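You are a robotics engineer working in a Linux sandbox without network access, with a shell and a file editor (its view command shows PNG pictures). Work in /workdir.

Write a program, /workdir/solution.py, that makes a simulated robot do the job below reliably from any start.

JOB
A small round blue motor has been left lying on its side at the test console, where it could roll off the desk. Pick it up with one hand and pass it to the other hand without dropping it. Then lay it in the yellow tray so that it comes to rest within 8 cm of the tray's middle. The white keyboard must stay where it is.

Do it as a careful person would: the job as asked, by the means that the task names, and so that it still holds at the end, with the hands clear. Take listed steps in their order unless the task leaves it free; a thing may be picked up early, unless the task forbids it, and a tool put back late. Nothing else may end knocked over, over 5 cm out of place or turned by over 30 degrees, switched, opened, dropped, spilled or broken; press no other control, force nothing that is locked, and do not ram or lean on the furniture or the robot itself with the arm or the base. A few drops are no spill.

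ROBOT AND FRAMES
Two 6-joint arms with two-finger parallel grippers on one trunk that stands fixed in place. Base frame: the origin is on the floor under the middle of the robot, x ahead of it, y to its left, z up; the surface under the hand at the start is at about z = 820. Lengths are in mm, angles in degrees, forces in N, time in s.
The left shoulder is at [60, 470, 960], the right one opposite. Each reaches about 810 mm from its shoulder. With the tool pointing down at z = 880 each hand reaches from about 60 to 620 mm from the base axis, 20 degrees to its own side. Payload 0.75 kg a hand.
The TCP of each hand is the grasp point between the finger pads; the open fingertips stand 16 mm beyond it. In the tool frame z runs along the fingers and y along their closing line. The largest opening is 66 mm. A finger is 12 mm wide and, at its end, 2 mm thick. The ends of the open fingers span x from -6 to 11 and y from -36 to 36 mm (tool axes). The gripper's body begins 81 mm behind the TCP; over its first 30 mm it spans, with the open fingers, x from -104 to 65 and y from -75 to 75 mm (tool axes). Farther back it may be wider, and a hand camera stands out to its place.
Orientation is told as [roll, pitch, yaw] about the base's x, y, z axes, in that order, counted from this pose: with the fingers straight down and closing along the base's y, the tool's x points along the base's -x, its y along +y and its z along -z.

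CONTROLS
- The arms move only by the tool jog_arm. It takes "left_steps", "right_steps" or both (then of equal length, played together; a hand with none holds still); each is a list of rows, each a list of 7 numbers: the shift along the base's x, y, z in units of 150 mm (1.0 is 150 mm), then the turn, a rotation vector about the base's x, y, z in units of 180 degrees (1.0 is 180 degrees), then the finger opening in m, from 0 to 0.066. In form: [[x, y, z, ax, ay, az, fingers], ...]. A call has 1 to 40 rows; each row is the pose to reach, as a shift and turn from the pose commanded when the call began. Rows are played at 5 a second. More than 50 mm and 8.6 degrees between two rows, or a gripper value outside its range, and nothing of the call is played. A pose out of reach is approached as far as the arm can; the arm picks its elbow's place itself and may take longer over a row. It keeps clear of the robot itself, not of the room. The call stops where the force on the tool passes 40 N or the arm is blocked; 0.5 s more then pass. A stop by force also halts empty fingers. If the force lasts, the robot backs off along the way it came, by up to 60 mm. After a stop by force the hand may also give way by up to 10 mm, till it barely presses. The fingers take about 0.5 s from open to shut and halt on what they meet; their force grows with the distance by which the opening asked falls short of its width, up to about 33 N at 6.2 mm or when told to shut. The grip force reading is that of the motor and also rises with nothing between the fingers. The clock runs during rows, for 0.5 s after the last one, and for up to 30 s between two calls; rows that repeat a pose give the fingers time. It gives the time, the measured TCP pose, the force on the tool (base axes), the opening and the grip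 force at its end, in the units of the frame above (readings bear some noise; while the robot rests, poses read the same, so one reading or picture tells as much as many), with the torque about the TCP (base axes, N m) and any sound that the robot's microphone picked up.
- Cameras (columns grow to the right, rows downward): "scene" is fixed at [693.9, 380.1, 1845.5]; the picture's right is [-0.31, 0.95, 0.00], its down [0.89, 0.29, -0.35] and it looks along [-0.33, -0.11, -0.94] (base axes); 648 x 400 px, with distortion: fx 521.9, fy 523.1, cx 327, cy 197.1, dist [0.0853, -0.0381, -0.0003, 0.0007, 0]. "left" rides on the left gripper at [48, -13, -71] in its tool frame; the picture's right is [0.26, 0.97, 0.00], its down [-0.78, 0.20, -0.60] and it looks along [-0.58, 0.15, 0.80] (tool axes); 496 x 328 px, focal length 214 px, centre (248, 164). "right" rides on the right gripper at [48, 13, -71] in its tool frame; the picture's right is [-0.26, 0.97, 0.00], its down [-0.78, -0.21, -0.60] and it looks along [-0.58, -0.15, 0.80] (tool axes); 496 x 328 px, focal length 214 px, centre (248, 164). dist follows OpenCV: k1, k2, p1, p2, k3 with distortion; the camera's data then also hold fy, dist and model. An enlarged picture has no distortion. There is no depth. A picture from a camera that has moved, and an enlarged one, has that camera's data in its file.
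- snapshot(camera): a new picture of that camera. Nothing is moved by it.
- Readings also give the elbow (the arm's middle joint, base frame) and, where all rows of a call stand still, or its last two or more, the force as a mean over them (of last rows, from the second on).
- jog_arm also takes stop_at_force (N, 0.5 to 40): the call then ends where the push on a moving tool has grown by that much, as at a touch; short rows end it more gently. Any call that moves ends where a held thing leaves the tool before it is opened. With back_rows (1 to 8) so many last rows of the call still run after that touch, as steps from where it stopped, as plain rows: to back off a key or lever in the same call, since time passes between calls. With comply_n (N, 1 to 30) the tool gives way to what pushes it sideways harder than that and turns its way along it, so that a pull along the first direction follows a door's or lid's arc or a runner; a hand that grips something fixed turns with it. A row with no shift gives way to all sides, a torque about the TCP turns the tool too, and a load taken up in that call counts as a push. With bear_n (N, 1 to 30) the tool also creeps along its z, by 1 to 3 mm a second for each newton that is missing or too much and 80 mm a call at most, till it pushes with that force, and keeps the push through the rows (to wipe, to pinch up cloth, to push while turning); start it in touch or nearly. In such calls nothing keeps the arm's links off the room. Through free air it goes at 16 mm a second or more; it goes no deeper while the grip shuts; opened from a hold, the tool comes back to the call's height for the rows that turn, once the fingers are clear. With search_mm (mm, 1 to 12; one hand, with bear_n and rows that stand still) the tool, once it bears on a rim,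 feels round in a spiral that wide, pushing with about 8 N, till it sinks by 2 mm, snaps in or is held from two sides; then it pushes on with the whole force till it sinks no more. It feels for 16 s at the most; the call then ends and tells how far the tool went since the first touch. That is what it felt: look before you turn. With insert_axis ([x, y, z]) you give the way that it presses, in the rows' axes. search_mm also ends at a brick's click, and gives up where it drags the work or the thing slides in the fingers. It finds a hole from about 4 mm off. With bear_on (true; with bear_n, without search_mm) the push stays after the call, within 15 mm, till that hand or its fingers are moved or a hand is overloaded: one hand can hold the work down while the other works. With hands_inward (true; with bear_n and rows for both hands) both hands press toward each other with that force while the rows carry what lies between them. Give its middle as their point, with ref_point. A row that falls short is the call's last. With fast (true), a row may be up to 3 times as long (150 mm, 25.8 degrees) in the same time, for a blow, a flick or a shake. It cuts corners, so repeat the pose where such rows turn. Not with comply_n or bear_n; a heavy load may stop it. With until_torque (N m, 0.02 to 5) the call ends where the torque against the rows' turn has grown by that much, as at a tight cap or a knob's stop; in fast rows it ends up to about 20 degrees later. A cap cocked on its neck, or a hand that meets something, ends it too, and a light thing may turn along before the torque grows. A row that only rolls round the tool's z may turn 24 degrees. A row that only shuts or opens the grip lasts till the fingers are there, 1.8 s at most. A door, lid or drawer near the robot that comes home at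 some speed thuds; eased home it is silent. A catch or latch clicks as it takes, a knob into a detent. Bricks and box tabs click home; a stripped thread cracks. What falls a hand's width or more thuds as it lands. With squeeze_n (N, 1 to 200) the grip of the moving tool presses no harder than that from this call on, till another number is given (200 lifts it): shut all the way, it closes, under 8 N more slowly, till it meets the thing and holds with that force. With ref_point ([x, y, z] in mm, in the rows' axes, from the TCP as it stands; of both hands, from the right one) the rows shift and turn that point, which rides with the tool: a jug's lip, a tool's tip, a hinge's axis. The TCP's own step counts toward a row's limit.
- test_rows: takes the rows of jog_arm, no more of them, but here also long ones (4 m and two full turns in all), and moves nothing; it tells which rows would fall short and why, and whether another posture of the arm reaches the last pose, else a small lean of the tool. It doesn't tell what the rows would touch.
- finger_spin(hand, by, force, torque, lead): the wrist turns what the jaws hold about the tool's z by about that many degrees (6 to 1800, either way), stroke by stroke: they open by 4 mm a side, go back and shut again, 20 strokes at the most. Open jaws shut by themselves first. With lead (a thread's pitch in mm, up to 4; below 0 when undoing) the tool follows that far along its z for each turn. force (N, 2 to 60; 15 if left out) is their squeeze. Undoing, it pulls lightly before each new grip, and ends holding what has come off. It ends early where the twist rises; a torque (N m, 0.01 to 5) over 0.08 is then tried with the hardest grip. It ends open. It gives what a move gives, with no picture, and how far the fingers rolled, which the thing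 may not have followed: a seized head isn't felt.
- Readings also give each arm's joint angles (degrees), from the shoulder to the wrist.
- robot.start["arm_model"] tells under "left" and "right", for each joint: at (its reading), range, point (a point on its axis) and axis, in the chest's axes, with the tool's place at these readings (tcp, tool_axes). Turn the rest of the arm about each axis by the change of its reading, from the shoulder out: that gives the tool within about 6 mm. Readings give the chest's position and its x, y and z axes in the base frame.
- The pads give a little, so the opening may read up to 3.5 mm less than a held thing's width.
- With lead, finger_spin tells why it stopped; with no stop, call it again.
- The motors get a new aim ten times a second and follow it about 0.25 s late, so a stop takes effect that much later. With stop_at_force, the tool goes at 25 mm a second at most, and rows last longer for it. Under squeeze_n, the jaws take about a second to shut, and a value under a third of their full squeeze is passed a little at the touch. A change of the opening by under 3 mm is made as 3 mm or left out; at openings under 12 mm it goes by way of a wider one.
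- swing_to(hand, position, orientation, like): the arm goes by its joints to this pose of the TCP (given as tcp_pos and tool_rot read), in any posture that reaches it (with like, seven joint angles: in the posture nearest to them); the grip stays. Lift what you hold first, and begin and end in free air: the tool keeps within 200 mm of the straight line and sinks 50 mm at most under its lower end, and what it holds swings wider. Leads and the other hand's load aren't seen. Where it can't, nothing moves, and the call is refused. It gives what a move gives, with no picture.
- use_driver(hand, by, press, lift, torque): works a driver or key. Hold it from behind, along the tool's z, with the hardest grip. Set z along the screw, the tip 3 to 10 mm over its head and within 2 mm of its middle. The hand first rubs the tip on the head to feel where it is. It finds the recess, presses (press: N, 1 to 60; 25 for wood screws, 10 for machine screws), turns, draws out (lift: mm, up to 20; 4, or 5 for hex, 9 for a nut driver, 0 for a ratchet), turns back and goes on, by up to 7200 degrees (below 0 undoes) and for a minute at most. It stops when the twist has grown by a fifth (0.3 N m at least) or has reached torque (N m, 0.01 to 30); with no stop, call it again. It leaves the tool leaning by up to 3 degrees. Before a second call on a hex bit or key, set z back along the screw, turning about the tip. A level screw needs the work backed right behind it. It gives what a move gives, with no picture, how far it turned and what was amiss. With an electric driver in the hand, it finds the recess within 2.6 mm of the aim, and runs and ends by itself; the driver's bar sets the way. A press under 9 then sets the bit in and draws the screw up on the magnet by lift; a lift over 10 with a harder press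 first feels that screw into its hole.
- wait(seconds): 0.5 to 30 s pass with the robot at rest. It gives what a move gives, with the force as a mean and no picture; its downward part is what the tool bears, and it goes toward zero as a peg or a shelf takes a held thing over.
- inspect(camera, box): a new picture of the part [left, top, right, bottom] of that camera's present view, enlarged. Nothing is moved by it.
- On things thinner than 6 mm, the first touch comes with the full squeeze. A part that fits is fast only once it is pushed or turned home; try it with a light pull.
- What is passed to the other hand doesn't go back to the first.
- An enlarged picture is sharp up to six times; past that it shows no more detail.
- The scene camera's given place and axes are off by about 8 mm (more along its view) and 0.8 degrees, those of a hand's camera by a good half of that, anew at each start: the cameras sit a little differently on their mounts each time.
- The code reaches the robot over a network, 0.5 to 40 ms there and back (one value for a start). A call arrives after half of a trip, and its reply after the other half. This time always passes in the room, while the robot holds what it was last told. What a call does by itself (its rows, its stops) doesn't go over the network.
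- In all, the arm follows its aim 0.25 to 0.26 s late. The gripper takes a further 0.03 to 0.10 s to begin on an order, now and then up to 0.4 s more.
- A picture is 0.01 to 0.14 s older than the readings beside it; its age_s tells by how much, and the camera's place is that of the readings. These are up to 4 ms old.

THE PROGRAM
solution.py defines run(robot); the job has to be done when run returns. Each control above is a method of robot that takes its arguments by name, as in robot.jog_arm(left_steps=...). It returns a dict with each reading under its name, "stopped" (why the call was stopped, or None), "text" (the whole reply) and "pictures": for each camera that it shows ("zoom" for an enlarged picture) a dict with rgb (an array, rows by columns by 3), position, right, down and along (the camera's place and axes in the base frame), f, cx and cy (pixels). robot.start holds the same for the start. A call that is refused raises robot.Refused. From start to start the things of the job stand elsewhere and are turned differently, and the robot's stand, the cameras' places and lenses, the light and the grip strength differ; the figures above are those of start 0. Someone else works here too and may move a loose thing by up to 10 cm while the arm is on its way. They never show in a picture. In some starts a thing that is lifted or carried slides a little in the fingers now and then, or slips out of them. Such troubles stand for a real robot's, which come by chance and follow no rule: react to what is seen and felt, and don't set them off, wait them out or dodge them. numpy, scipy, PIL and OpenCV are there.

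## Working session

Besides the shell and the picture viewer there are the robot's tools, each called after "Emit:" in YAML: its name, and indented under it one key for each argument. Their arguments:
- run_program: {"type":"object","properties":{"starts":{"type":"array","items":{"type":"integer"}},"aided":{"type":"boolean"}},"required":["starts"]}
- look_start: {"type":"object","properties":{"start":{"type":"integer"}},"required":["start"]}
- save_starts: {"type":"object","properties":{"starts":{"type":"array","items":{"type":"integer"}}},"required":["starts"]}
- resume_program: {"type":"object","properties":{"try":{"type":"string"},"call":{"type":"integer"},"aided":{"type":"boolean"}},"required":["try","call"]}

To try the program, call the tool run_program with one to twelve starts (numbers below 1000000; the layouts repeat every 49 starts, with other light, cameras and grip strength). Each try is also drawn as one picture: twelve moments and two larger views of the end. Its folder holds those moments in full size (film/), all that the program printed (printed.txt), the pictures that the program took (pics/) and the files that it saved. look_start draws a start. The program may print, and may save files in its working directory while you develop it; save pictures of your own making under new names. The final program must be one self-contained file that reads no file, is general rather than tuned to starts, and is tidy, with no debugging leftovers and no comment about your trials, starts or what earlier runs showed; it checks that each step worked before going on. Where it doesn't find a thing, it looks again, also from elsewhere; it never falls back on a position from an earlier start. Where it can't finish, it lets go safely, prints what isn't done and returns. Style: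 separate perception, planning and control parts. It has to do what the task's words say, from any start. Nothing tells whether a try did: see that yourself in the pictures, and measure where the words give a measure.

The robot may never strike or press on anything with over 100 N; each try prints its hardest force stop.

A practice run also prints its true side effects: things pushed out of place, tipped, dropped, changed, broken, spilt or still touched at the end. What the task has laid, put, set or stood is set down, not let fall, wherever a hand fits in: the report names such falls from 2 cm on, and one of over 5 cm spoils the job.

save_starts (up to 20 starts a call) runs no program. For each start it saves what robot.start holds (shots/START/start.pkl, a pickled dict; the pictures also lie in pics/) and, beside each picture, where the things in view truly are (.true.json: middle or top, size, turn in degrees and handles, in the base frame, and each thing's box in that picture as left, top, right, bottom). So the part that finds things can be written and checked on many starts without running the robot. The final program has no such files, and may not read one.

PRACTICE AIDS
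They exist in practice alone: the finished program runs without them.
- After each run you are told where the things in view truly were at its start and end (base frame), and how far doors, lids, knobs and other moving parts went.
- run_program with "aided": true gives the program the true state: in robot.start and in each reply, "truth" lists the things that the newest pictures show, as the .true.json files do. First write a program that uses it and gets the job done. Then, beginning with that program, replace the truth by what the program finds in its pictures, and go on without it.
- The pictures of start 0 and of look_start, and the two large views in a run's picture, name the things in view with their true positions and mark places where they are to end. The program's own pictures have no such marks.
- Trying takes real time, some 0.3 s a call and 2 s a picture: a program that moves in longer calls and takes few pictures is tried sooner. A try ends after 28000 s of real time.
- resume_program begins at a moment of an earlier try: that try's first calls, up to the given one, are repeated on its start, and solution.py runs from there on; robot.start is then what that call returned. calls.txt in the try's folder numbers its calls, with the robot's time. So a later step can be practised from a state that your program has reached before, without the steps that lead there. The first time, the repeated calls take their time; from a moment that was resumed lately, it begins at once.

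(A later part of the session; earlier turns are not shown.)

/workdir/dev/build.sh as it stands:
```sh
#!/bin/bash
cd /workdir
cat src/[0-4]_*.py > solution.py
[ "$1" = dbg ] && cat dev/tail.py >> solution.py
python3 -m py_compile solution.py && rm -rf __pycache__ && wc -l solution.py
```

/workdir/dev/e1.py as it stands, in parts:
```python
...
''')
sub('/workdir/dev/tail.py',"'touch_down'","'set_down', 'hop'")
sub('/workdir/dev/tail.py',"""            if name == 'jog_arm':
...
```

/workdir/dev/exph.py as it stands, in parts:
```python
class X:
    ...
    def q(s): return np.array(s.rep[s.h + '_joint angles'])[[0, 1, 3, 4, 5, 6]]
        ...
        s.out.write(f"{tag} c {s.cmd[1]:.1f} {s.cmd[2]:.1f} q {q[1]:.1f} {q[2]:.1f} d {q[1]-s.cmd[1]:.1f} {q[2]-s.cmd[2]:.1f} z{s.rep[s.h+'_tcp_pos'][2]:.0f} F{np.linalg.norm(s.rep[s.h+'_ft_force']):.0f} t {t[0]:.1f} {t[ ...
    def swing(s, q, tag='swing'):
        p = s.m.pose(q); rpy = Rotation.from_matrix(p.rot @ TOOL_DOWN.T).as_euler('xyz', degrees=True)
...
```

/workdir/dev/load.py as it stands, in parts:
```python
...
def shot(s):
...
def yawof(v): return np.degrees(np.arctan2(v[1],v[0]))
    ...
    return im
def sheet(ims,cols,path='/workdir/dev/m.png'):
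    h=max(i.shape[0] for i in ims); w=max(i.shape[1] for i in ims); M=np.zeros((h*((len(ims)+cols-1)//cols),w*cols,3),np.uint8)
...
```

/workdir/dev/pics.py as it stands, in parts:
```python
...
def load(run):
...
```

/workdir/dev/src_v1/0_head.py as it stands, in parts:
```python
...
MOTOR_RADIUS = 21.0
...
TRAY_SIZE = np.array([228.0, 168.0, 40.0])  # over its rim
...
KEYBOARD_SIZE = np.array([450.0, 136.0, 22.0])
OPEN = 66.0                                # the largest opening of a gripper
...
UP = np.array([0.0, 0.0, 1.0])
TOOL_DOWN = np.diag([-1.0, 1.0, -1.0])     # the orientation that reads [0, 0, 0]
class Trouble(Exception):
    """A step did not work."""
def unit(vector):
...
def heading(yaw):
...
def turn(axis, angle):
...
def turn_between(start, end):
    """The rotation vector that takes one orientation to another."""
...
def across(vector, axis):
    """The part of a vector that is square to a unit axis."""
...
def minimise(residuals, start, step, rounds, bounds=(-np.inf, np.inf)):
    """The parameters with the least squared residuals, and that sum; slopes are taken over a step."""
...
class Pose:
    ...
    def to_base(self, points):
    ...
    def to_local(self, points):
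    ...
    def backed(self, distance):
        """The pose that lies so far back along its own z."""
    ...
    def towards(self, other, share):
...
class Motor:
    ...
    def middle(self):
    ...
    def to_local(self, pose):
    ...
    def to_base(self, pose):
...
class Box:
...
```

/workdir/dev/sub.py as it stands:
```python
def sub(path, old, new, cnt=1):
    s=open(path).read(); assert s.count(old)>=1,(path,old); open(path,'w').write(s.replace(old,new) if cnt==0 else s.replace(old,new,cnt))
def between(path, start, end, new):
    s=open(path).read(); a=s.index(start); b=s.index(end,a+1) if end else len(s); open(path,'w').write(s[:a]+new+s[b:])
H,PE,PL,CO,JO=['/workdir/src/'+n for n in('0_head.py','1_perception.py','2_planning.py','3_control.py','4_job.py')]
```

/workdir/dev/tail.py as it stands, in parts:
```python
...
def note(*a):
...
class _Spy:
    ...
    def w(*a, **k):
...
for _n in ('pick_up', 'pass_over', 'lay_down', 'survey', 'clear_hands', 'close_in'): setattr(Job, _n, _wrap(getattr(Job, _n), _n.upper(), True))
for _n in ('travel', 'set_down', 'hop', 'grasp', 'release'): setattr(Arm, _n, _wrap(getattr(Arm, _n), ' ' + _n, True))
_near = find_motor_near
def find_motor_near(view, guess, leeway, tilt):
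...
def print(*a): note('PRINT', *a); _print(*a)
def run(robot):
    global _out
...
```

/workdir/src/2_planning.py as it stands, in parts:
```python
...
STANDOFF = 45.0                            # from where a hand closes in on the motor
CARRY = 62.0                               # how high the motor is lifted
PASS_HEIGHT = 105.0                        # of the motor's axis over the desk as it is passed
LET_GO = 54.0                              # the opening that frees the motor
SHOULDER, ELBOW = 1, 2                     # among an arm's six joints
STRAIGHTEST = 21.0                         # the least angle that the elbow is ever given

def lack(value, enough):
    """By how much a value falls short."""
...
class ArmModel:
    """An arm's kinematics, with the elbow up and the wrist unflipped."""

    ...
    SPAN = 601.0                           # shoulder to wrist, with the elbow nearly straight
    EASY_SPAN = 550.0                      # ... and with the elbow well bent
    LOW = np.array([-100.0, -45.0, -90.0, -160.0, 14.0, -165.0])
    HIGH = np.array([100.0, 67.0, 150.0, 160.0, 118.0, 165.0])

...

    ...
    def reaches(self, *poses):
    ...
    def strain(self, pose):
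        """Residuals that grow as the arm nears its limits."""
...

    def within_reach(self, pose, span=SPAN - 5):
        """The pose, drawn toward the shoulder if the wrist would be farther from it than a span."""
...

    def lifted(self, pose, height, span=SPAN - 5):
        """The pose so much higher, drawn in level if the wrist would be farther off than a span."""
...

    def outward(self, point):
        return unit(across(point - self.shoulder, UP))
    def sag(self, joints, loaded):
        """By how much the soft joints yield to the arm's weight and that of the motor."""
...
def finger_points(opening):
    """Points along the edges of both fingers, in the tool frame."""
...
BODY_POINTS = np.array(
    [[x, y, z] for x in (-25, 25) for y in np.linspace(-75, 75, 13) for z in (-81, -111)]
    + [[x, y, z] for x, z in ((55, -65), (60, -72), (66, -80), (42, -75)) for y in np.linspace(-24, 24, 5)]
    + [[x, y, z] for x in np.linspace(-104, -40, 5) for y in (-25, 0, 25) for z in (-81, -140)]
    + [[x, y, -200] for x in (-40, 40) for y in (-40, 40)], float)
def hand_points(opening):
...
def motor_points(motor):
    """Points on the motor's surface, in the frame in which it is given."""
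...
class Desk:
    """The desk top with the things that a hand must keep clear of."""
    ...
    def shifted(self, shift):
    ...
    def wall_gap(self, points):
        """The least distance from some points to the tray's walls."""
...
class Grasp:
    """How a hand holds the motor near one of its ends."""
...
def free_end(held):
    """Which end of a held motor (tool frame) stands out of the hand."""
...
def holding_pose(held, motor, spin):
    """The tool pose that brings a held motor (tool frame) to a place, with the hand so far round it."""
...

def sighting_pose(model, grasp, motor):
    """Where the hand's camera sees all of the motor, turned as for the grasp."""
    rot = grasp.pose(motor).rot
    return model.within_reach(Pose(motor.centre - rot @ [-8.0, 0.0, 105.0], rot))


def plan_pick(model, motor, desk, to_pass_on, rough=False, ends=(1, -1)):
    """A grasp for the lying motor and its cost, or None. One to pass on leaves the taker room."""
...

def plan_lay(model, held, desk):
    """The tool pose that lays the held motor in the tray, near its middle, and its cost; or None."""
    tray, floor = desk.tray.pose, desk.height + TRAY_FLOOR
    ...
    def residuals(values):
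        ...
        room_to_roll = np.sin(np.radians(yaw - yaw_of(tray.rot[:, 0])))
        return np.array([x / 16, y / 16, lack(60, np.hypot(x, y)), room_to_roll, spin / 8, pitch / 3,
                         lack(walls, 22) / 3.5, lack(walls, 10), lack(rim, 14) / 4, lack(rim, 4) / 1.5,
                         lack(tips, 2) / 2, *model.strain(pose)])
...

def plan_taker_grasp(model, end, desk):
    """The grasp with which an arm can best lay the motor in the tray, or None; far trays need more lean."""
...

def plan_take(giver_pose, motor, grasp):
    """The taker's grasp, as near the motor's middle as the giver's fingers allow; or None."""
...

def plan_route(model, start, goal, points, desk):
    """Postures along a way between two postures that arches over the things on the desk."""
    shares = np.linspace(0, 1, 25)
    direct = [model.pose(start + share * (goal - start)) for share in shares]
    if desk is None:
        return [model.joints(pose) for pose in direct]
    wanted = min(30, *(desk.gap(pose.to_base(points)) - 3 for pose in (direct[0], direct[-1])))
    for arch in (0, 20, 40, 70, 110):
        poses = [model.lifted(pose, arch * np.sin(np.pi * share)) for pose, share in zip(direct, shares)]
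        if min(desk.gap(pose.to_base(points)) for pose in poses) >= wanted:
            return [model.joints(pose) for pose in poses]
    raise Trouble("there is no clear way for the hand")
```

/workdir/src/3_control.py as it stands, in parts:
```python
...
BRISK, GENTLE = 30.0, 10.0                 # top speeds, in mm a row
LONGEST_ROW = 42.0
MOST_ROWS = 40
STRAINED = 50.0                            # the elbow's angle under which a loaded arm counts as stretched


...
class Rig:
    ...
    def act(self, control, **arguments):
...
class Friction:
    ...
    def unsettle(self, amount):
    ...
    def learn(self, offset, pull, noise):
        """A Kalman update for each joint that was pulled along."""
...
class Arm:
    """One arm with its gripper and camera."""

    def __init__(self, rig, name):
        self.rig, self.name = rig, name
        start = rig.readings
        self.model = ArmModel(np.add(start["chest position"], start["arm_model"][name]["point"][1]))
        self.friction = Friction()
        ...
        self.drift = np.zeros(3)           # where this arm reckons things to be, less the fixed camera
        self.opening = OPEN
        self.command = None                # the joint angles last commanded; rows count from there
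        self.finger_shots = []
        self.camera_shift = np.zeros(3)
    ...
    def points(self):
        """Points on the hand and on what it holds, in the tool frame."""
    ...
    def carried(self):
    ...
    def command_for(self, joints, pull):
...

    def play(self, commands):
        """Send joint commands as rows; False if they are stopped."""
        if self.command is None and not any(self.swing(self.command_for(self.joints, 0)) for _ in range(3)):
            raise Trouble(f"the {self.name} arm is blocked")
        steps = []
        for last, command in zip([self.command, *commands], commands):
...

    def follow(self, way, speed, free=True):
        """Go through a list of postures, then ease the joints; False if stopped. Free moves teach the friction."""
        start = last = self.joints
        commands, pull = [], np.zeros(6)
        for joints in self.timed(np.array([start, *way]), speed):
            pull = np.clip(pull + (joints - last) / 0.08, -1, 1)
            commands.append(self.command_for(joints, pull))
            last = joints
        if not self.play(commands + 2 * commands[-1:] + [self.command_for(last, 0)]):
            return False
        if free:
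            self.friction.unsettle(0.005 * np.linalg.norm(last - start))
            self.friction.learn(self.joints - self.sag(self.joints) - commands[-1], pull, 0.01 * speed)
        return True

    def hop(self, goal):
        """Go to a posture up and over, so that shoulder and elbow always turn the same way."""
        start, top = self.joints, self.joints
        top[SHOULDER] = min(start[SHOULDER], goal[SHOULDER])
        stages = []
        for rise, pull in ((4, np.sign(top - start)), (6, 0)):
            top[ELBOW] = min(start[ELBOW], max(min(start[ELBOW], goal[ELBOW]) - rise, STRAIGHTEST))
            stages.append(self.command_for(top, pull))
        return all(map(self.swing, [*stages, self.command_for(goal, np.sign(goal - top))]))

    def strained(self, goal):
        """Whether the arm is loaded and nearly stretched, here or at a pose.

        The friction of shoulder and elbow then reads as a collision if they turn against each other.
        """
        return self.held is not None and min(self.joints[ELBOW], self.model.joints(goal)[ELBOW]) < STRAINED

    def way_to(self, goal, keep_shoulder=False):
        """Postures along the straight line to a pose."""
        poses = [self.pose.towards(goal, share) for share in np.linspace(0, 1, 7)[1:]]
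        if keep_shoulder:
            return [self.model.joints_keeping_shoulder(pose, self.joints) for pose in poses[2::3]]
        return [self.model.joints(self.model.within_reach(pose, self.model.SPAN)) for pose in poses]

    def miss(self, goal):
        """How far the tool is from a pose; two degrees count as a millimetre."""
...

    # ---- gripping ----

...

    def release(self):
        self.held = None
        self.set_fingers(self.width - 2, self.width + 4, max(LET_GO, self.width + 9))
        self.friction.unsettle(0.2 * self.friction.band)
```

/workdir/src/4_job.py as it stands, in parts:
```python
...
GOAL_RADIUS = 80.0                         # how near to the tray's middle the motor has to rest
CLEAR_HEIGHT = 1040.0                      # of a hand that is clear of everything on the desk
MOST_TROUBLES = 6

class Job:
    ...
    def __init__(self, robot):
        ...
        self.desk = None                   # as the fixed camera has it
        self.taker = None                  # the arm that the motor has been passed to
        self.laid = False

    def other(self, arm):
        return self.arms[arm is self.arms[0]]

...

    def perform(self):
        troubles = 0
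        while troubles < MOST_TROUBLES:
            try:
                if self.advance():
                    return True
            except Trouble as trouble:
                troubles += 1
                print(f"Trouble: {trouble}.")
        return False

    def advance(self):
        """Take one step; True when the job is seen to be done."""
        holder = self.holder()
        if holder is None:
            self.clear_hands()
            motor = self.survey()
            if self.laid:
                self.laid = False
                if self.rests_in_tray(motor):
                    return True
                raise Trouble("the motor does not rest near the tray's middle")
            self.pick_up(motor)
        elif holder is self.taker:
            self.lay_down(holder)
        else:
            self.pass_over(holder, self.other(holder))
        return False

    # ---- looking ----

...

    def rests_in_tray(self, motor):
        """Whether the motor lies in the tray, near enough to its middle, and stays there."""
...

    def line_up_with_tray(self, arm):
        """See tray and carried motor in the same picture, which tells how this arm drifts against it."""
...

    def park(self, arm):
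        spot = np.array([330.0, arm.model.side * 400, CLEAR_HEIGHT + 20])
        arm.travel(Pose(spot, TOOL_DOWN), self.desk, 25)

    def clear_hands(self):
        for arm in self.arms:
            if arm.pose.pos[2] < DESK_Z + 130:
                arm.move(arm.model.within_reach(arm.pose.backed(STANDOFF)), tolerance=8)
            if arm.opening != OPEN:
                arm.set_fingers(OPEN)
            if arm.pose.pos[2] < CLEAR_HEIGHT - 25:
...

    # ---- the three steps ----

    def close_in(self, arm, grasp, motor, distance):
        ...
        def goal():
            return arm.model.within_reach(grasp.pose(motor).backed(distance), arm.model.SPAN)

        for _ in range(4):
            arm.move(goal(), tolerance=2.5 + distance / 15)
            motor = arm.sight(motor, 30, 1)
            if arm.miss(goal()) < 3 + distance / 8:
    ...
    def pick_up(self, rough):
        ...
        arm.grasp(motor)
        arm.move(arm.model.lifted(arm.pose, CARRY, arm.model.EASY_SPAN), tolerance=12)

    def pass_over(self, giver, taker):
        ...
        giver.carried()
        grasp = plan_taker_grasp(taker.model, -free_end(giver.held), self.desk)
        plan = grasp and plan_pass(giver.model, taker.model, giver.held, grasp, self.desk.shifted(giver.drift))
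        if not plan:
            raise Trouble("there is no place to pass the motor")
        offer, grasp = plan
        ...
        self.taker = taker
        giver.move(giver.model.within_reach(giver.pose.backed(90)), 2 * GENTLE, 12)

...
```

View /workdir/start0/pics/000_scene.png

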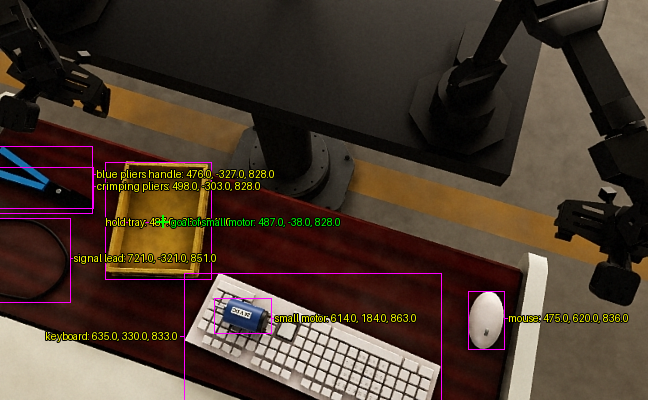

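View /workdir/runs/017_start2/film.png

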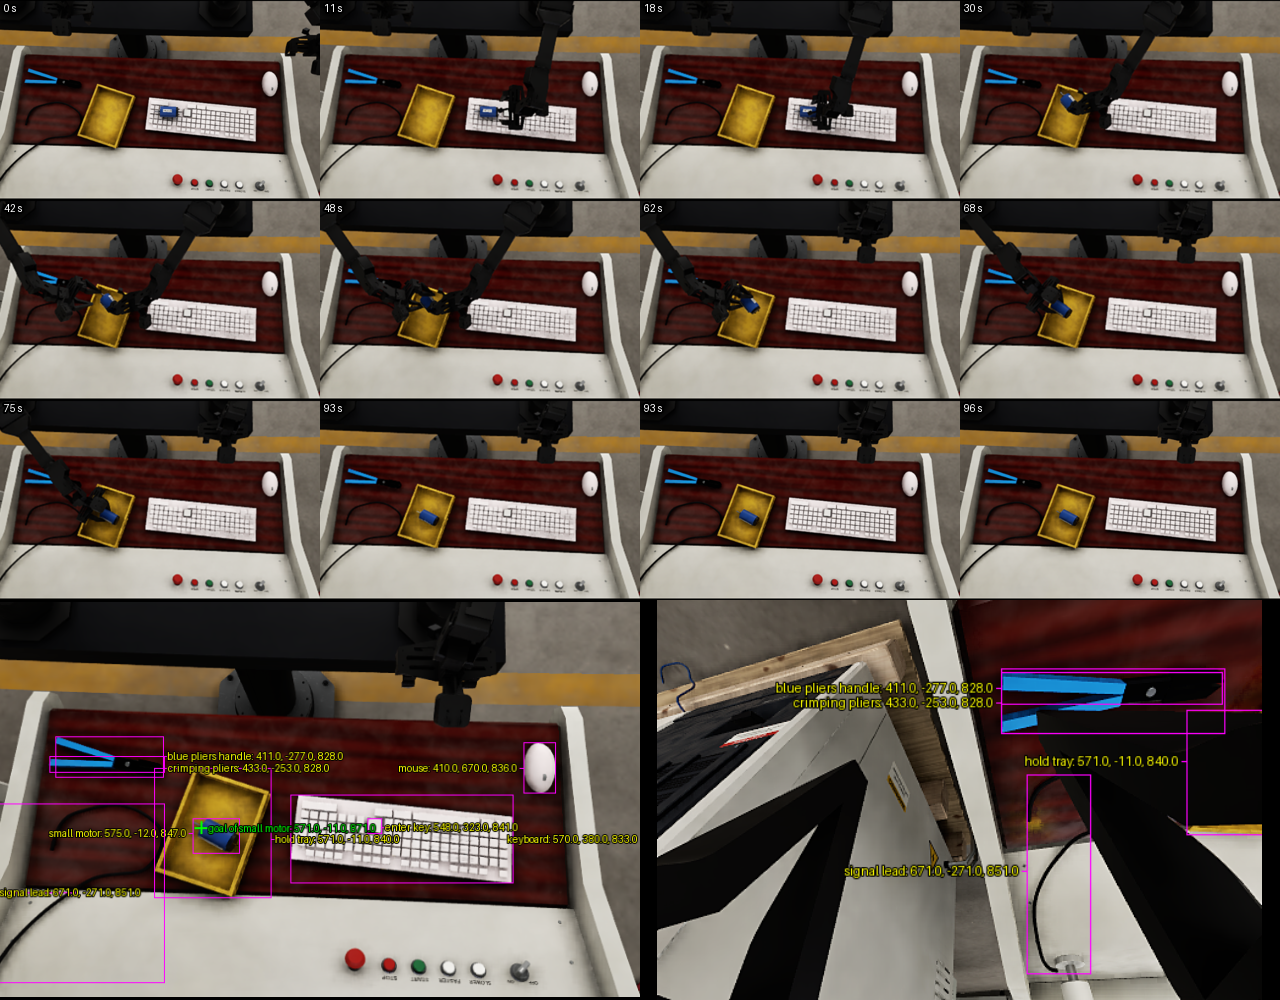

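```bash
cd /workdir && cp -r src dev/src_v2 && cat > /tmp/e.py <<'E'
import sys; sys.path.insert(0,'/workdir/dev')
from sub import *
# ---------------- planning
sub(PL,'''CARRY = 62.0                               # how high the motor is lifted''','''CARRY = 55.0                               # how high the motor is lifted''')
sub(PL,'''SHOULDER, ELBOW = 1, 2                     # among an arm's six joints
STRAIGHTEST = 21.0                         # the least angle that the elbow is ever given''',
'''BASE, SHOULDER, ELBOW = 0, 1, 2            # of an arm's six joints; more of the last two lowers the hand
STRAIGHTEST = 24.0                         # the least angle that the elbow is given''')
sub(PL,'''    EASY_SPAN = 550.0                      # ... and with the elbow well bent
''','')
between(PL,'    def within_reach(','    def outward(','''    def within_reach(self, pose):
        """The pose, drawn toward the shoulder if it is too far away."""
        wrist = self.wrist(pose)
        return pose.shifted(-lack(self.SPAN, np.linalg.norm(wrist)) * unit(wrist))

    def joints_with_shoulder(self, pose, shoulder):
        """The joint angles that come nearest to a pose with a given shoulder angle; the tool leans for it."""
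        def residuals(others):
            joints = np.insert(others, SHOULDER, shoulder)
            reached = self.pose(joints)
            return np.array([*(reached.pos - pose.pos), *turn_between(reached.rot, pose.rot),
                             20 * lack(joints[ELBOW], STRAIGHTEST)])

        others = minimise(residuals, np.delete(self.joints(self.within_reach(pose)), SHOULDER), 0.05, 30)[0]
        return np.insert(others, SHOULDER, shoulder)

    def raised(self, pose, height):
        """About so much higher than a pose, as elbow and wrist alone can bring the tool."""
        return self.pose(self.joints_with_shoulder(pose.shifted(height * UP), self.joints(pose)[SHOULDER]))

''')
between(PL,'def sighting_pose(','def plan_pick(','''def sighting_pose(model, grasp, motor):
    """Where the hand's camera sees all of the motor, turned as for the grasp and a little short of it."""
    rot = grasp.pose(motor).rot
    return model.within_reach(Pose(motor.centre - rot @ [-8.0, 0.0, 105.0] - 25 * model.outward(motor.centre), rot))


''')
sub(PL,'''def plan_lay(model, held, desk):
    """The tool pose that lays the held motor in the tray, near its middle, and its cost; or None."""''',
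'''def plan_lay(model, held, desk, shoulder=None):
    """The tool pose that lays the held motor near the tray's middle, and its cost; or None.

    The arm's shoulder angle is free unless it is given.
    """''')
sub(PL,'''        return np.array([x / 16, y / 16, lack(60, np.hypot(x, y)), room_to_roll, spin / 8, pitch / 3,
''','''        shrug = 0 if shoulder is None else model.joints(pose)[SHOULDER] - shoulder
        return np.array([x / 16, y / 16, lack(55, np.hypot(x, y)), room_to_roll, spin / 8, pitch / 3, shrug / 0.5,
''')
between(PL,'def plan_taker_grasp(','def plan_take(','''def plan_easy_lay(model, held, desk, shoulder):
    """The tool pose for laying the motor; it keeps the shoulder's angle unless that is much worse."""
    free, kept = plan_lay(model, held, desk), plan_lay(model, held, desk, shoulder)
    if free and kept:
        must_rise = model.joints(free[0])[SHOULDER] < shoulder
        return kept[0] if kept[1] < free[1] + (25 if must_rise else 4) else free[0]
    if free or kept:
        return (free or kept)[0]
    raise Trouble("the hand cannot reach into the tray")


def plan_taker_grasp(model, end, desk):
    """The grasp with which an arm can best lay the motor in the tray, and the tool pose there; or None.

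    Far trays need more lean.
    """
    motor = Motor(np.zeros(3), heading(0))
    best, least = None, np.inf
    for lean, depth in ((30, 2), (38, 0), (46, -2), (52, -2)):
        grasp, extra = Grasp(end, -1, lean, depth=depth, spot=15), ((lean - 30) / 10) ** 2
        plan = extra < least and plan_lay(model, motor.to_local(grasp.pose(motor)), desk)
        if plan and plan[1] + extra < least:
            best, least = (grasp, plan[0]), plan[1] + extra
    return best


def plan_pass(giver, taker, held, shoulder, desk):
    """Where the giver offers the motor, low over the tray or near it, and the taker's grasp there; or None.

    The taker comes from the motor's side, so that one of its fingers lies flat on the foot. Neither
    arm has to raise its shoulder with the load: the giver from its present angle, the taker to the tray.
    """
    end = free_end(held)
    plan = plan_taker_grasp(taker, -end, desk)
    if plan is None:
        return None
    grasp, laying = plan[0], taker.joints(plan[1])

    def meeting(values):
        x, y, height, skew, giver_spin, taker_spin = values
        place = Motor(np.array([x, y, desk.height + height]), end * heading(180 + giver.side * skew))
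        offer = holding_pose(held, place, end * giver.side * giver_spin)
        take = replace(grasp, spin=giver.side * taker_spin)
        return offer, take, take.pose(held.to_base(offer))

    def residuals(values):
        x, y, height, skew, giver_spin, taker_spin = values
        offer, _, taking = meeting(values)
        ways = [unit(across(pose.rot[:, 2], offer.rot @ held.axis)) for pose in (offer, taking)]
        apart = np.degrees(np.arccos(ways[0] @ ways[1]))
        gap = min(desk.gap(pose.to_base(hand_points(OPEN))) for pose in (offer, taking))
        giving, getting = giver.joints(offer), taker.joints(taking)
        return np.array([*([x, y] - desk.tray.pose.pos[:2]) / 50, (height - PASS_HEIGHT) / 5, (skew - 30) / 12,
                         (giver_spin - apart / 2) / 8, (taker_spin - 90) / 2, lack(apart, 86), lack(gap, 35) / 4,
                         lack(giving[SHOULDER], shoulder) / 0.5, lack(giving[ELBOW], 55) / 12,
                         lack(laying[SHOULDER], getting[SHOULDER] + 3), lack(getting[ELBOW], 57) / 2,
                         *giver.strain(offer), *taker.strain(taking), *taker.strain(taking.backed(100))])

    offer, take, taking = meeting(minimise(residuals, [500, 0, PASS_HEIGHT, 30, 45, 90], 0.25, 30)[0])
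    return (offer, take) if giver.reaches(offer) and taker.reaches(taking) else None


''')
between(PL,'def plan_route(',None,'''def plan_route(model, start, goal, points, desk):
    """Postures along a way between two postures; the elbow makes it arch over the things on the desk."""
    def arched(angle):
        route = np.linspace(start, goal, 25)
        bends = route[:, ELBOW]
        route[:, ELBOW] -= np.minimum(angle * np.sin(np.linspace(0, np.pi, 25)), lack(STRAIGHTEST, bends))
        return route

    def gap(route):
        return min(desk.gap(model.pose(joints).to_base(points)) for joints in route)

    for enough in (30, 10):
        for route in map(arched, (0, 3, 6, 10, 16)):
            if gap(route) >= min(enough, gap([start, goal]) - 3):
                return route
    raise Trouble("there is no clear way for the hand")


''')

# ---------------- control
sub(CO,'''STRAINED = 50.0                            # the elbow's angle under which a loaded arm counts as stretched
''','''STRETCHED = 48.0                           # the elbow's angle under which an arm counts as stretched
SLIGHT_LEAN, ANY_LEAN = 3.0, 90.0          # how far the tool may lean so that the shoulder can stay still
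''')
sub(CO,'''    """One arm with its gripper and camera."""
''','''    """One arm with its gripper and camera.

    Its force reading comes from the motors, so the joints' friction can pass for a collision and stop
    a call: when the shoulder rises, or when it turns against the elbow. Moves avoid both where they can.
    """
''')
sub(CO,'''        self.opening = OPEN
        self.command''','''        self.opening = OPEN
        self.way_out = None                # how the hand can leave, while it is close to the motor
        self.command''')
between(CO,'    def swing(','    def play(','''    def hold_still(self):
        """Command the present posture outright, so that rows have a known pose to count from."""
        for _ in range(3):
            self.command = self.command_for(self.joints, 0)
            pose = self.model.pose(self.command)
            angles = Rotation.from_matrix(pose.rot @ TOOL_DOWN.T).as_euler("xyz", degrees=True)
            self.rig.act("swing_to", hand=self.name, position=pose.pos.tolist(), orientation=angles.tolist(),
                         like=np.insert(self.command, ELBOW, 0).tolist())
            if self.went_through():
                return
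        raise Trouble(f"the {self.name} arm is blocked")

''')
sub(CO,'''        if self.command is None and not any(self.swing(self.command_for(self.joints, 0)) for _ in range(3)):
            raise Trouble(f"the {self.name} arm is blocked")
''','''        if self.command is None:
            self.hold_still()
''')
between(CO,'    def follow(','    # ---- gripping','''    def follow(self, way, speed, free=True):
        """Go through a list of postures, then ease the joints; False if stopped. Free moves teach the friction."""
        start = last = self.joints
        commands, pull, pair = [], np.zeros(6), [SHOULDER, ELBOW]
        for joints in self.timed(np.array([start, *way]), speed):
            pull = np.clip(pull + (joints - last) / 0.08, -1, 1)
            braced = pull.copy()           # if one of the pair stands still, it presses the way the other goes
            braced[pair] += [0.4, 0.8] * pull[pair[::-1]] * (1 - np.abs(pull[pair]))
            commands.append(self.command_for(joints, braced))
            last = joints
        if not self.play(commands + 2 * commands[-1:] + [self.command_for(last, 0)]):
            return False
        if free:
            self.friction.unsettle(0.005 * np.linalg.norm(last - start))
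            self.friction.learn(self.joints - self.sag(self.joints) - commands[-1], pull, 0.01 * speed)
        return True

    def climb(self, route):
        """Go some way along a route like up a stair: first the joint that raises the hand, then the other."""
        start = self.joints
        landing = route[np.abs(route[:, SHOULDER] - start[SHOULDER]) <= 14][-1]
        top = landing.copy()
        if landing[SHOULDER] > start[SHOULDER]:
            top[SHOULDER] = start[SHOULDER]
            return self.follow([top], BRISK) and self.follow([landing], BRISK)
        top[ELBOW] = max(start[ELBOW] - 10, min(start[ELBOW], STRAIGHTEST))
        top[ELBOW + 1:], top[BASE] = start[ELBOW + 1:], start[BASE]
        risen = self.follow([top], 1.5 * BRISK)
        landing = route[route[:, SHOULDER] >= min(self.joints[SHOULDER], start[SHOULDER])][-1].copy()
        landing[SHOULDER] = self.joints[SHOULDER]
        return self.follow([landing], BRISK) and risen

    def way_to(self, goal, lean):
        """Postures along the straight line to a pose; the shoulder stays if the tool need lean only so far."""
        shoulder = self.joints[SHOULDER]
        poses = [self.pose.towards(goal, share) for share in np.linspace(0, 1, 5)[1:]]
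        way = [self.model.joints(self.model.within_reach(pose)) for pose in poses]
        if abs(way[-1][SHOULDER] - shoulder) > lean:
            return way
        return [self.model.joints_with_shoulder(pose, shoulder) for pose in poses]

    def miss(self, goal):
        """How far the tool is from a pose; two degrees count as a millimetre."""
        return max(np.linalg.norm(goal.pos - self.pose.pos), np.linalg.norm(turn_between(self.pose.rot, goal.rot)) / 2)

    def move(self, goal, tolerance, speed=GENTLE, lean=SLIGHT_LEAN):
        """Go straight to a pose, and correct what the arm falls short by."""
        for _ in range(4):
            way = self.way_to(goal, lean)
            end = self.model.pose(way[-1])
            if self.miss(end) <= tolerance:
                return
            self.follow(way, speed)
        if self.miss(end) > tolerance + 8:
            raise Trouble(f"the {self.name} hand did not get to its place")

    def travel(self, goal, desk, tolerance):
        """Go to a far pose, over the things on the desk."""
        stops = stalls = 0
        while stalls < 4 and stops < 20:
            start, end = self.joints, self.way_to(goal, SLIGHT_LEAN)[-1]
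            if self.miss(self.model.pose(end)) <= tolerance:
                return
            route = plan_route(self.model, start, end, self.points(), desk.shifted(self.drift))
            opposed = (end - start)[SHOULDER] * (end - start)[ELBOW] < 0
            wary = stops or self.held and min(start[ELBOW], end[ELBOW]) < STRETCHED
            if opposed and wary:
                stops += not self.climb(route)
            elif self.follow(route, BRISK):
                return self.move(goal, tolerance)
            else:
                stops += 1
            stalls += np.abs(self.joints - start)[:ELBOW].max() < 0.5
        raise Trouble(f"the {self.name} arm is blocked")

    def turn_base(self, angle, desk):
        """Turn the whole arm about its base joint, toward the other arm for a positive angle."""
        joints = self.joints
        joints[BASE] += angle
        self.travel(self.model.pose(joints), desk, 25)

    def set_down(self, goal):
        """Lower the hand to about a pose, until it stays behind because what it holds bears on something."""
        self.move(self.model.raised(goal, CARRY), 3, lean=ANY_LEAN)
        depth = 11
        for _ in range(5):
            before, way = self.pose.pos[2], self.way_to(goal.shifted(-depth * UP), ANY_LEAN)
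            went = self.follow(way, GENTLE * 0.8, free=False)
            if self.pose.pos[2] < self.model.pose(way[-1]).pos[2] + 6:
                depth += 11
            elif went or self.pose.pos[2] > before - 2:
                self.play([self.command_for(self.joints, 0)])
                if self.pose.pos[2] < goal.pos[2] + 15:
                    return
                break
        self.move(self.model.raised(goal, CARRY), 8, lean=ANY_LEAN)
        raise Trouble("the motor does not come to bear where it should")

    def stand_clear(self):
        """Take the empty hand away from the motor, open it and raise it."""
        if self.way_out is not None:
            self.move(self.pose.shifted(55 * self.way_out), 8, 1.5 * GENTLE, ANY_LEAN)
            self.way_out = None
        self.opening = OPEN
        self.move(self.pose.shifted(lack(self.pose.pos[2], CLEAR_HEIGHT) * UP), 20, BRISK, ANY_LEAN)

''')
sub(CO,'''    def release(self):
        self.held = None
''','''    def release(self):
        """Open the fingers just enough; the hand is then to leave square to the motor's axis."""
        self.way_out = -unit(across(self.pose.rot[:, 2], self.pose.rot @ self.held.axis))
        self.held = None
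''')
sub(CO,'''MOST_ROWS = 40
''','''MOST_ROWS = 40
CLEAR_HEIGHT = 1030.0                      # of a hand that is clear of everything on the desk
''')

# ---------------- job
sub(JO,'''CLEAR_HEIGHT = 1040.0                      # of a hand that is clear of everything on the desk
''','')
between(JO,'    def perform(','    # ---- looking','''    def perform(self):
        for _ in range(MOST_TROUBLES):
            try:
                while not self.advance():
                    pass
                print("Done: the motor has been picked up, passed and laid in the tray.")
                return
            except Trouble as trouble:
                print(f"Trouble: {trouble}.")
        self.give_up()

    def advance(self):
        """Take one step; True when the job is seen to be done."""
        holder = self.holder()
        if holder is None and self.laid:
            self.check_tray()
            return True
        if holder is None:
            self.clear_hands()
            self.pick_up(self.survey())
        elif holder is self.taker:
            self.lay_down(holder)
        else:
            self.pass_over(holder, self.other(holder))
        return False

    def give_up(self):
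        print("gave up")

''')
between(JO,'    def rests_in_tray(','    def line_up_with_tray(','''    def check_tray(self):
        """See that the motor lies in the tray, near enough to its middle, and stays there."""
        self.laid = False
        place = np.full(3, np.inf)
        for _ in range(5):
            self.rig.act("wait", seconds=1.5)
            before, place = place, self.survey().middle()
            if np.linalg.norm(place - before) < 10:
                break
        offset = self.desk.tray.pose.to_local(place)[:2]
        print(f"The motor lies {np.linalg.norm(offset):.0f} mm from the tray's middle.")
        if np.linalg.norm(offset) > GOAL_RADIUS - 6 or abs(offset[1]) > TRAY_SIZE[1] / 2 - MOTOR_RADIUS:
            raise Trouble("the motor does not rest near the tray's middle")

''')
between(JO,'    def park(','    # ---- the three','''    def park(self, arm):
        arm.stand_clear()
        if self.desk:
            arm.travel(Pose(np.array([330.0, arm.model.side * 400, CLEAR_HEIGHT + 30]), TOOL_DOWN), self.desk, 25)

    def clear_hands(self):
        for arm in self.arms:
            self.park(arm)

''')
sub(JO,'''            return arm.model.within_reach(grasp.pose(motor).backed(distance), arm.model.SPAN)

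        for _ in range(4):
            arm.move(goal(), tolerance=2.5 + distance / 15)
''','''            return arm.model.within_reach(grasp.pose(motor).backed(distance))

        arm.way_out = -goal().rot[:, 2]
        for _ in range(4):
            arm.move(goal(), 2.5 + distance / 15)
''')
sub(JO,'''        arm.move(arm.model.lifted(arm.pose, CARRY, arm.model.EASY_SPAN), tolerance=12)
''','''        arm.move(arm.model.raised(arm.pose, CARRY), 8, lean=ANY_LEAN)
''')
sub(JO,'''        grasp = plan_taker_grasp(taker.model, -free_end(giver.held), self.desk)
        plan = grasp and plan_pass(giver.model, taker.model, giver.held, grasp, self.desk.shifted(giver.drift))
        if not plan:
''','''        plan = plan_pass(giver.model, taker.model, giver.held, giver.joints[SHOULDER], self.desk.shifted(giver.drift))
        if plan is None:
''')
sub(JO,'''        self.taker = None
        giver.carried()
''','''        self.taker = None
        if taker.way_out is not None:
            taker.stand_clear()
        giver.carried()
''')
between(JO,'        giver.move(giver.model.within_reach(giver.pose.backed(90))','def run(','''        giver.stand_clear()
        giver.turn_base(-28, self.desk)

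    def lay_down(self, arm):
        for _ in range(5):
            self.line_up_with_tray(arm)
            goal = plan_easy_lay(arm.model, arm.held, self.desk.shifted(arm.drift), arm.joints[SHOULDER])
            hover = arm.model.raised(goal, CARRY)
            if arm.miss(hover) < 12:
                break
            arm.travel(hover, self.desk, 6)
        else:
            raise Trouble("the hand does not come to rest over the tray")
        arm.set_down(goal)
        arm.release()
        self.laid = True
        arm.stand_clear()
        arm.turn_base(16, self.desk)


''')
sub('/workdir/dev/tail.py',"('travel', 'set_down', 'hop', 'grasp', 'release')","('travel', 'set_down', 'grasp', 'release', 'stand_clear')")
sub('/workdir/dev/tail.py',"_near = find_motor_near","Arm.climb = (lambda f: lambda a, r: (note(' climb'), f(a, r))[1])(Arm.climb)\n_near = find_motor_near")
E
python3 /tmp/e.py && cat > dev/t_plan.py <<'E'
exec(open('/workdir/dev/load.py').read())
L,R=ArmModel([60,470,960]),ArmModel([60,-470,960])
se=lambda q:f"{q[1]:.0f}/{q[2]:.0f}"
for s in map(int,sys.argv[1:]) if sys.argv[1:] else range(39):
    d,T=shot(s); t0=time.time()
    bx=lambda n,sz:Box(Pose(np.array([*T[n]['centre'][:2],820.]),turn(UP,T[n]['yaw'])),sz)
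    desk=Desk(bx('hold tray',TRAY_SIZE),bx('keyboard',KEYBOARD_SIZE)); m=Motor(np.array(T['small motor']['centre'])+[0,9,0],np.array([0,-1.,0]))
    g=plan_pick(L,m,desk,True)
    if g is None: print(s,'no pick'); continue
    g=g[0]; P=g.pose(m); held=m.to_local(P); q0=L.joints(P); up=L.raised(P,CARRY)
    o=f"{s} see {se(L.joints(sighting_pose(L,g,m)))} pick {se(q0)} up{up.pos[2]-P.pos[2]:.0f}"
    pp=plan_pass(L,R,held,q0[1],desk)
    if pp is None: print(o,'no pass'); continue
    offer,tk=pp; mm=held.to_base(offer); tk=plan_take(offer,mm,tk)
    if tk is None: print(o,'no take'); continue
    Q=tk.pose(mm); qo=L.joints(offer)
    route=plan_route(L,L.joints(up),qo,np.vstack([hand_points(66),motor_points(held)]),desk)
    rg=min(desk.gap(L.pose(j).to_base(np.vstack([hand_points(66),motor_points(held)]))) for j in route)
    out=-unit(across(offer.rot[:,2],mm.axis)); T1=cKDTree(Q.to_base(hand_points(42))); T2=cKDTree(motor_points(mm))
    ws=[L.pose(L.joints_with_shoulder(offer.shifted(out*k),qo[1])) for k in (0,14,28,41,55)]
    wg=min(T1.query(w.to_base(hand_points(54)))[0].min() for w in ws); mg=min(T2.query(w.to_base(hand_points(54)))[0].min() for w in ws)
    o+=f" rg{rg:.0f} | pass {mm.centre.round()} {yawof(mm.axis):.0f} L{se(qo)} w{qo[4]:.0f} R{se(R.joints(Q))} w{R.joints(Q)[4]:.0f} a{tk.lean} sp{tk.spot} g{wg:.0f},{mg:.0f} {desk.gap(offer.to_base(hand_points(66))):.0f} {desk.gap(Q.to_base(hand_points(66))):.0f}"
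    h2=mm.to_local(Q); lay=plan_easy_lay(R,h2,desk,R.joints(Q)[1])
    ml=h2.to_base(lay).to_local(desk.tray.pose); hv=R.raised(lay,CARRY)
    print(o,f"| lay {ml.middle()[:2].round()} p{np.degrees(np.arcsin(ml.axis[2])):.0f} {se(R.joints(lay))} up{hv.pos[2]-lay.pos[2]:.0f} w{desk.wall_gap(lay.to_base(motor_points(h2))*[1,1,0]+828*UP):.0f} wf{desk.wall_gap(lay.to_base(finger_points(LET_GO))):.0f} r{desk.wall_gap(lay.to_base(BODY_POINTS)):.0f}",'%.1f'%(time.time()-t0))
E
python3 dev/t_plan.py | cut -c1-170
```

```text
0 see 41/50 pick 54/45 up55 rg35 | pass [502. -21. 924.] -153 L53/46 w61 R35/80 w37 a30 sp16 g17,10 35 44 | lay [-0. -0.] p-0 42/72 up55 w45 wf22 r23 0.8
1 see 37/56 pick 47/57 up55 rg39 | pass [542.  45. 925.] -148 L48/54 w58 R48/57 w36 a38 sp14 g19,10 39 41 | lay [-22.   5.] p2 57/44 up55 w30 wf19 r12 1.0
2 see 26/74 pick 37/75 up55 rg36 | pass [540.   8. 925.] -145 L50/51 w52 R44/65 w39 a38 sp14 g18,10 36 40 | lay [-6. -4.] p2 55/49 up55 w18 wf18 r12 0.9
3 see 38/54 pick 48/54 up55 rg35 | pass [573.  51. 925.] -143 L50/50 w55 R51/56 w26 a52 sp13 g19,10 35 37 | lay [-11.  -4.] p6 64/34 up52 w28 wf13 r4 1.1
4 see 39/55 pick 56/41 up55 rg31 | pass [537. -42. 927.] -143 L56/43 w52 R42/66 w54 a30 sp17 g16,10 33 43 | lay [ 3. -5.] p-0 54/49 up55 w37 wf22 r20 0.6
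5 see 38/53 pick 49/54 up55 rg35 | pass [542.   1. 926.] -144 L50/50 w51 R44/65 w41 a38 sp14 g18,10 35 44 | lay [-11.   8.] p1 56/47 up55 w35 wf21 r12 0.8
6 see 38/54 pick 48/54 up55 rg35 | pass [534. -10. 926.] -144 L50/50 w50 R41/70 w40 a38 sp14 g18,10 35 44 | lay [-3.  5.] p1 55/49 up55 w41 wf21 r13 0.7
7 see 39/54 pick 56/40 up55 rg37 | pass [572.   4. 926.] -145 L56/45 w53 R43/70 w25 a52 sp15 g19,10 37 34 | lay [23. -5.] p8 60/40 up55 w26 wf15 r9 1.2
8 see 41/50 pick 55/43 up55 rg34 | pass [574.  26. 926.] -143 L55/45 w56 R49/56 w35 a46 sp13 g18,10 34 42 | lay [-20.  11.] p4 61/39 up55 w27 wf18 r7 1.0
9 see 41/49 pick 53/47 up55 rg34 | pass [525. -17. 926.] -146 L53/47 w55 R41/68 w47 a30 sp16 g17,10 34 48 | lay [-0. -0.] p0 52/53 up55 w45 wf22 r23 0.8
10 see 41/49 pick 54/45 up55 rg37 | pass [565.  52. 924.] -149 L53/46 w62 R49/56 w26 a46 sp13 g19,10 37 36 | lay [-7.  0.] p5 59/41 up55 w22 wf17 r10 1.0
11 see 37/55 pick 48/56 up55 rg39 | pass [511.  30. 925.] -154 L48/54 w61 R42/67 w37 a30 sp16 g18,10 43 35 | lay [-1. -4.] p-0 55/48 up55 w18 wf19 r17 0.8
12 see 25/76 pick 36/77 up55 rg36 | pass [539.  23. 925.] -147 L49/52 w55 R45/63 w37 a38 sp14 g18,10 36 42 | lay [11. -9.] p1 56/46 up55 w33 wf21 r12 0.8
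13 see 40/53 pick 56/41 up55 rg34 | pass [572.  38. 925.] -147 L56/44 w61 R49/57 w30 a46 sp14 g18,10 34 35 | lay [12.  7.] p5 62/36 up55 w20 wf15 r8 1.0
14 see 41/50 pick 53/45 up55 rg37 | pass [522.  -6. 924.] -151 L53/46 w60 R40/70 w42 a30 sp16 g17,10 37 37 | lay [-3.  4.] p-0 54/49 up55 w41 wf22 r21 0.6
15 see 40/52 pick 55/43 up55 rg37 | pass [524. -33. 924.] -146 L55/45 w54 R39/71 w48 a30 sp16 g16,10 37 53 | lay [3. 7.] p-0 54/49 up55 w33 wf21 r21 0.6
16 see 40/53 pick 56/41 up55 rg34 | pass [536.  13. 925.] -154 L56/43 w64 R44/63 w41 a30 sp17 g18,10 34 36 | lay [-1. -4.] p-0 54/48 up55 w18 wf18 r17 0.9
17 see 39/54 pick 56/40 up55 rg34 | pass [567.  21. 927.] -147 L56/43 w59 R46/64 w30 a46 sp14 g17,10 34 38 | lay [-7.  1.] p5 59/42 up55 w22 wf17 r11 1.2
18 see 39/55 pick 56/41 up55 rg34 | pass [518. -31. 925.] -150 L56/42 w59 R37/76 w44 a30 sp17 g17,10 34 39 | lay [7. 8.] p-0 37/81 up54 w31 wf21 r18 0.8
19 see 38/57 pick 57/40 up55 rg30 | pass [560. -11. 927.] -143 L57/42 w55 R46/62 w46 a38 sp16 g17,10 33 39 | lay [-3. -5.] p3 55/48 up55 w18 wf18 r13 1.0
20 see 32/64 pick 43/65 up55 rg37 | pass [504. -21. 925.] -148 L48/53 w52 R37/76 w43 a30 sp16 g17,10 37 41 | lay [-0.  0.] p0 51/55 up55 w45 wf22 r23 0.7
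21 see 41/49 pick 52/48 up55 rg36 | pass [515. -18. 924.] -149 L52/47 w56 R38/73 w43 a30 sp16 g17,10 36 39 | lay [ 2. -6.] p-0 54/49 up55 w35 wf21 r21 0.7
22 see 41/50 pick 52/48 up55 rg34 | pass [540. -17. 927.] -142 L52/48 w50 R42/68 w43 a38 sp14 g17,10 34 48 | lay [ 0. -1.] p0 55/50 up55 w45 wf21 r14 0.7
23 see 26/73 pick 38/74 up55 rg40 | pass [515.  26. 925.] -150 L46/58 w56 R40/72 w31 a38 sp14 g19,10 40 37 | lay [-2.  8.] p2 55/49 up55 w20 wf20 r14 0.8
24 see 37/55 pick 48/55 up55 rg35 | pass [480. -59. 925.] -147 L49/52 w48 R30/89 w43 a30 sp16 g17,10 35 42 | lay [ 0. -0.] p-0 44/69 up55 w45 wf22 r23 0.7
25 see 41/49 pick 54/44 up55 rg30 | pass [555.   2. 926.] -144 L54/45 w55 R41/75 w25 a52 sp14 g19,10 39 34 | lay [-20.   6.] p6 65/32 up49 w29 wf9 r4 1.3
26 see 24/77 pick 35/78 up55 rg45 | pass [445.  -8. 925.] -150 L37/73 w46 R29/90 w34 a30 sp16 g17,10 49 47 | lay [-0.  0.] p0 43/71 up55 w45 wf22 r23 0.8
27 see 38/58 pick 57/39 up55 rg32 | pass [523. -68. 928.] -144 L57/43 w49 R33/84 w43 a38 sp16 g16,10 32 32 | lay [24. -3.] p2 57/45 up55 w28 wf21 r11 1.3
28 see 24/77 pick 36/78 up55 rg37 | pass [498. -24. 925.] -149 L48/54 w52 R35/79 w42 a30 sp16 g17,10 38 40 | lay [-0.  0.] p-0 49/58 up55 w45 wf22 r23 0.8
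29 see 22/81 pick 33/82 up55 rg37 | pass [503.  16. 925.] -150 L45/60 w54 R40/70 w40 a30 sp16 g18,10 40 38 | lay [  6. -10.] p-1 55/48 up55 w23 wf21 r18 0.7
30 see 40/51 pick 55/44 up55 rg35 | pass [503. -33. 924.] -151 L55/44 w59 R34/81 w40 a30 sp16 g17,10 35 55 | lay [-0. -0.] p0 45/65 up55 w45 wf22 r23 0.8
31 see 41/48 pick 52/47 up55 rg38 | pass [538.  14. 924.] -148 L52/47 w58 R43/66 w35 a38 sp14 g18,10 38 37 | lay [-3.  4.] p2 55/48 up55 w18 wf18 r15 1.0
32 see 38/57 pick 57/40 up55 rg31 | pass [568.  -3. 927.] -143 L57/43 w55 R48/57 w46 a38 sp16 g17,10 33 41 | lay [13. -8.] p2 58/42 up55 w23 wf18 r12 0.9
33 see 36/64 pick 59/37 up55 rg32 | pass [545.  -8. 926.] -152 L59/39 w63 R45/66 w47 a30 sp17 g16,10 32 34 | lay [-3.  6.] p-0 54/49 up55 w35 wf21 r20 0.6
34 see 41/49 pick 53/47 up55 rg35 | pass [515. -40. 925.] -145 L53/47 w51 R37/74 w47 a30 sp16 g16,10 35 44 | lay [-0.  0.] p0 48/60 up55 w45 wf22 r23 0.8
35 see 36/63 pick 60/36 up55 rg33 | pass [576.   3. 926.] -148 L59/39 w58 R50/58 w44 a38 sp17 g17,10 33 34 | lay [ 4. -5.] p3 56/46 up55 w18 wf18 r12 1.1
36 see 41/50 pick 55/43 up55 rg34 | pass [547.  26. 924.] -153 L55/45 w62 R44/64 w31 a38 sp15 g19,10 34 37 | lay [ 4. -6.] p2 56/47 up55 w18 wf18 r15 0.8
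37 see 35/58 pick 46/59 up55 rg31 | pass [501.   2. 928.] -151 L46/57 w54 R35/81 w29 a38 sp14 g18,10 33 33 | lay [8. 1.] p2 57/44 up55 w19 wf18 r13 1.0
38 see 41/49 pick 52/48 up55 rg34 | pass [531. -34. 927.] -141 L52/48 w47 R42/64 w54 a30 sp16 g17,10 34 49 | lay [ 6. -8.] p-1 55/48 up55 w28 wf21 r18 0.7
```

```bash
cd /workdir && cat > /tmp/e.py <<'E'
import sys; sys.path.insert(0,'/workdir/dev')
from sub import *
sub(PL,'''        giving, getting = giver.joints(offer), taker.joints(taking)
''','''        giving, getting = giver.joints(offer), taker.joints(taking)
        still_to_sink = laying[SHOULDER] - getting[SHOULDER]
''')
sub(PL,'''                         lack(laying[SHOULDER], getting[SHOULDER] + 3), lack(getting[ELBOW], 57) / 2,
''','''                         lack(still_to_sink, 2), still_to_sink / 5, lack(getting[ELBOW], 57) / 2,
''')
sub(CO,"start[SHOULDER]) <= 14][-1]","start[SHOULDER]) <= 10][-1]")
E
python3 /tmp/e.py && python3 dev/t_plan.py | cut -c1-170 | awk 'NR%2==0' && dev/build.sh dbg
```

```text
1 see 37/56 pick 47/57 up55 rg38 | pass [540.  51. 924.] -147 L48/53 w60 R49/56 w38 a38 sp14 g19,10 38 39 | lay [-22.   5.] p2 57/44 up55 w30 wf19 r12 1.2
3 see 38/54 pick 48/54 up55 rg34 | pass [571.  55. 925.] -141 L50/50 w56 R52/55 w29 a52 sp13 g19,10 34 34 | lay [-11.  -4.] p6 64/34 up52 w28 wf13 r4 1.2
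5 see 38/53 pick 49/54 up55 rg34 | pass [550.   7. 925.] -139 L50/50 w50 R49/56 w49 a38 sp14 g18,10 34 42 | lay [-11.   8.] p1 56/47 up55 w35 wf21 r12 0.9
7 see 39/54 pick 56/40 up55 rg33 | pass [588.  38. 926.] -144 L56/44 w57 R51/56 w28 a52 sp15 g19,10 33 33 | lay [23. -5.] p8 60/40 up55 w26 wf15 r9 1.2
9 see 41/49 pick 53/47 up55 rg34 | pass [539. -14. 925.] -141 L53/46 w52 R47/57 w56 a30 sp16 g16,10 34 46 | lay [12. -7.] p-1 47/63 up55 w32 wf21 r16 0.9
11 see 37/55 pick 48/56 up55 rg39 | pass [528.  26. 925.] -147 L48/53 w57 R48/57 w48 a30 sp16 g18,10 44 35 | lay [-1. -4.] p-0 55/48 up55 w18 wf19 r17 1.0
13 see 40/53 pick 56/41 up55 rg39 | pass [578.  24. 925.] -143 L56/44 w56 R50/55 w36 a46 sp14 g17,10 39 33 | lay [12.  7.] p5 62/36 up55 w20 wf15 r8 1.2
15 see 40/52 pick 55/43 up55 rg35 | pass [544. -20. 924.] -141 L55/44 w53 R47/57 w56 a30 sp17 g17,10 35 52 | lay [ 1. -5.] p1 47/62 up55 w18 wf18 r18 0.7
17 see 39/54 pick 56/40 up55 rg33 | pass [579.  22. 925.] -143 L56/43 w56 R50/56 w37 a46 sp14 g17,10 33 34 | lay [-7.  1.] p5 59/42 up55 w22 wf17 r11 1.2
19 see 38/57 pick 57/40 up55 rg30 | pass [564.  -2. 926.] -142 L57/41 w56 R49/57 w49 a38 sp16 g17,10 33 36 | lay [-3. -5.] p3 55/48 up55 w18 wf18 r13 1.1
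21 see 41/49 pick 52/48 up55 rg34 | pass [538.  -7. 924.] -142 L52/47 w54 R47/57 w54 a30 sp16 g17,10 34 41 | lay [2. 5.] p1 47/62 up55 w18 wf18 r18 0.7
23 see 26/73 pick 38/74 up55 rg35 | pass [539.  46. 925.] -146 L47/55 w57 R49/56 w40 a38 sp14 g18,10 35 38 | lay [-5. -2.] p3 49/59 up55 w18 wf18 r14 0.8
25 see 41/49 pick 54/44 up55 rg45 | pass [578.  55. 925.] -145 L54/45 w60 R52/55 w25 a52 sp14 g19,10 45 34 | lay [-20.   6.] p6 65/32 up49 w29 wf9 r4 1.3
27 see 38/58 pick 57/39 up55 rg32 | pass [568. -28. 927.] -138 L57/42 w49 R49/57 w54 a38 sp16 g16,10 32 39 | lay [24. -3.] p2 57/45 up55 w28 wf21 r11 1.2
29 see 22/81 pick 33/82 up55 rg35 | pass [524.  32. 924.] -147 L46/55 w57 R48/57 w48 a30 sp16 g18,10 36 39 | lay [6. 3.] p-1 48/61 up55 w17 wf17 r14 0.8
31 see 41/48 pick 52/47 up55 rg35 | pass [552.  30. 924.] -146 L52/47 w59 R48/56 w40 a38 sp15 g19,10 35 38 | lay [-3.  5.] p2 55/48 up55 w18 wf18 r15 1.1
33 see 36/64 pick 59/37 up55 rg33 | pass [558. -11. 926.] -148 L59/39 w59 R49/58 w54 a30 sp18 g16,10 33 33 | lay [-9. 10.] p-1 49/58 up55 w19 wf19 r16 0.6
35 see 36/63 pick 60/36 up55 rg34 | pass [575.  11. 926.] -149 L59/39 w60 R50/57 w42 a38 sp17 g17,10 34 34 | lay [ 4. -5.] p3 56/46 up55 w18 wf18 r12 1.2
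37 see 35/58 pick 46/59 up55 rg41 | pass [526.  84. 925.] -155 L46/56 w67 R50/56 w28 a38 sp14 g19,10 43 35 | lay [8. 1.] p2 57/44 up55 w19 wf18 r13 1.1
1414 solution.py
```

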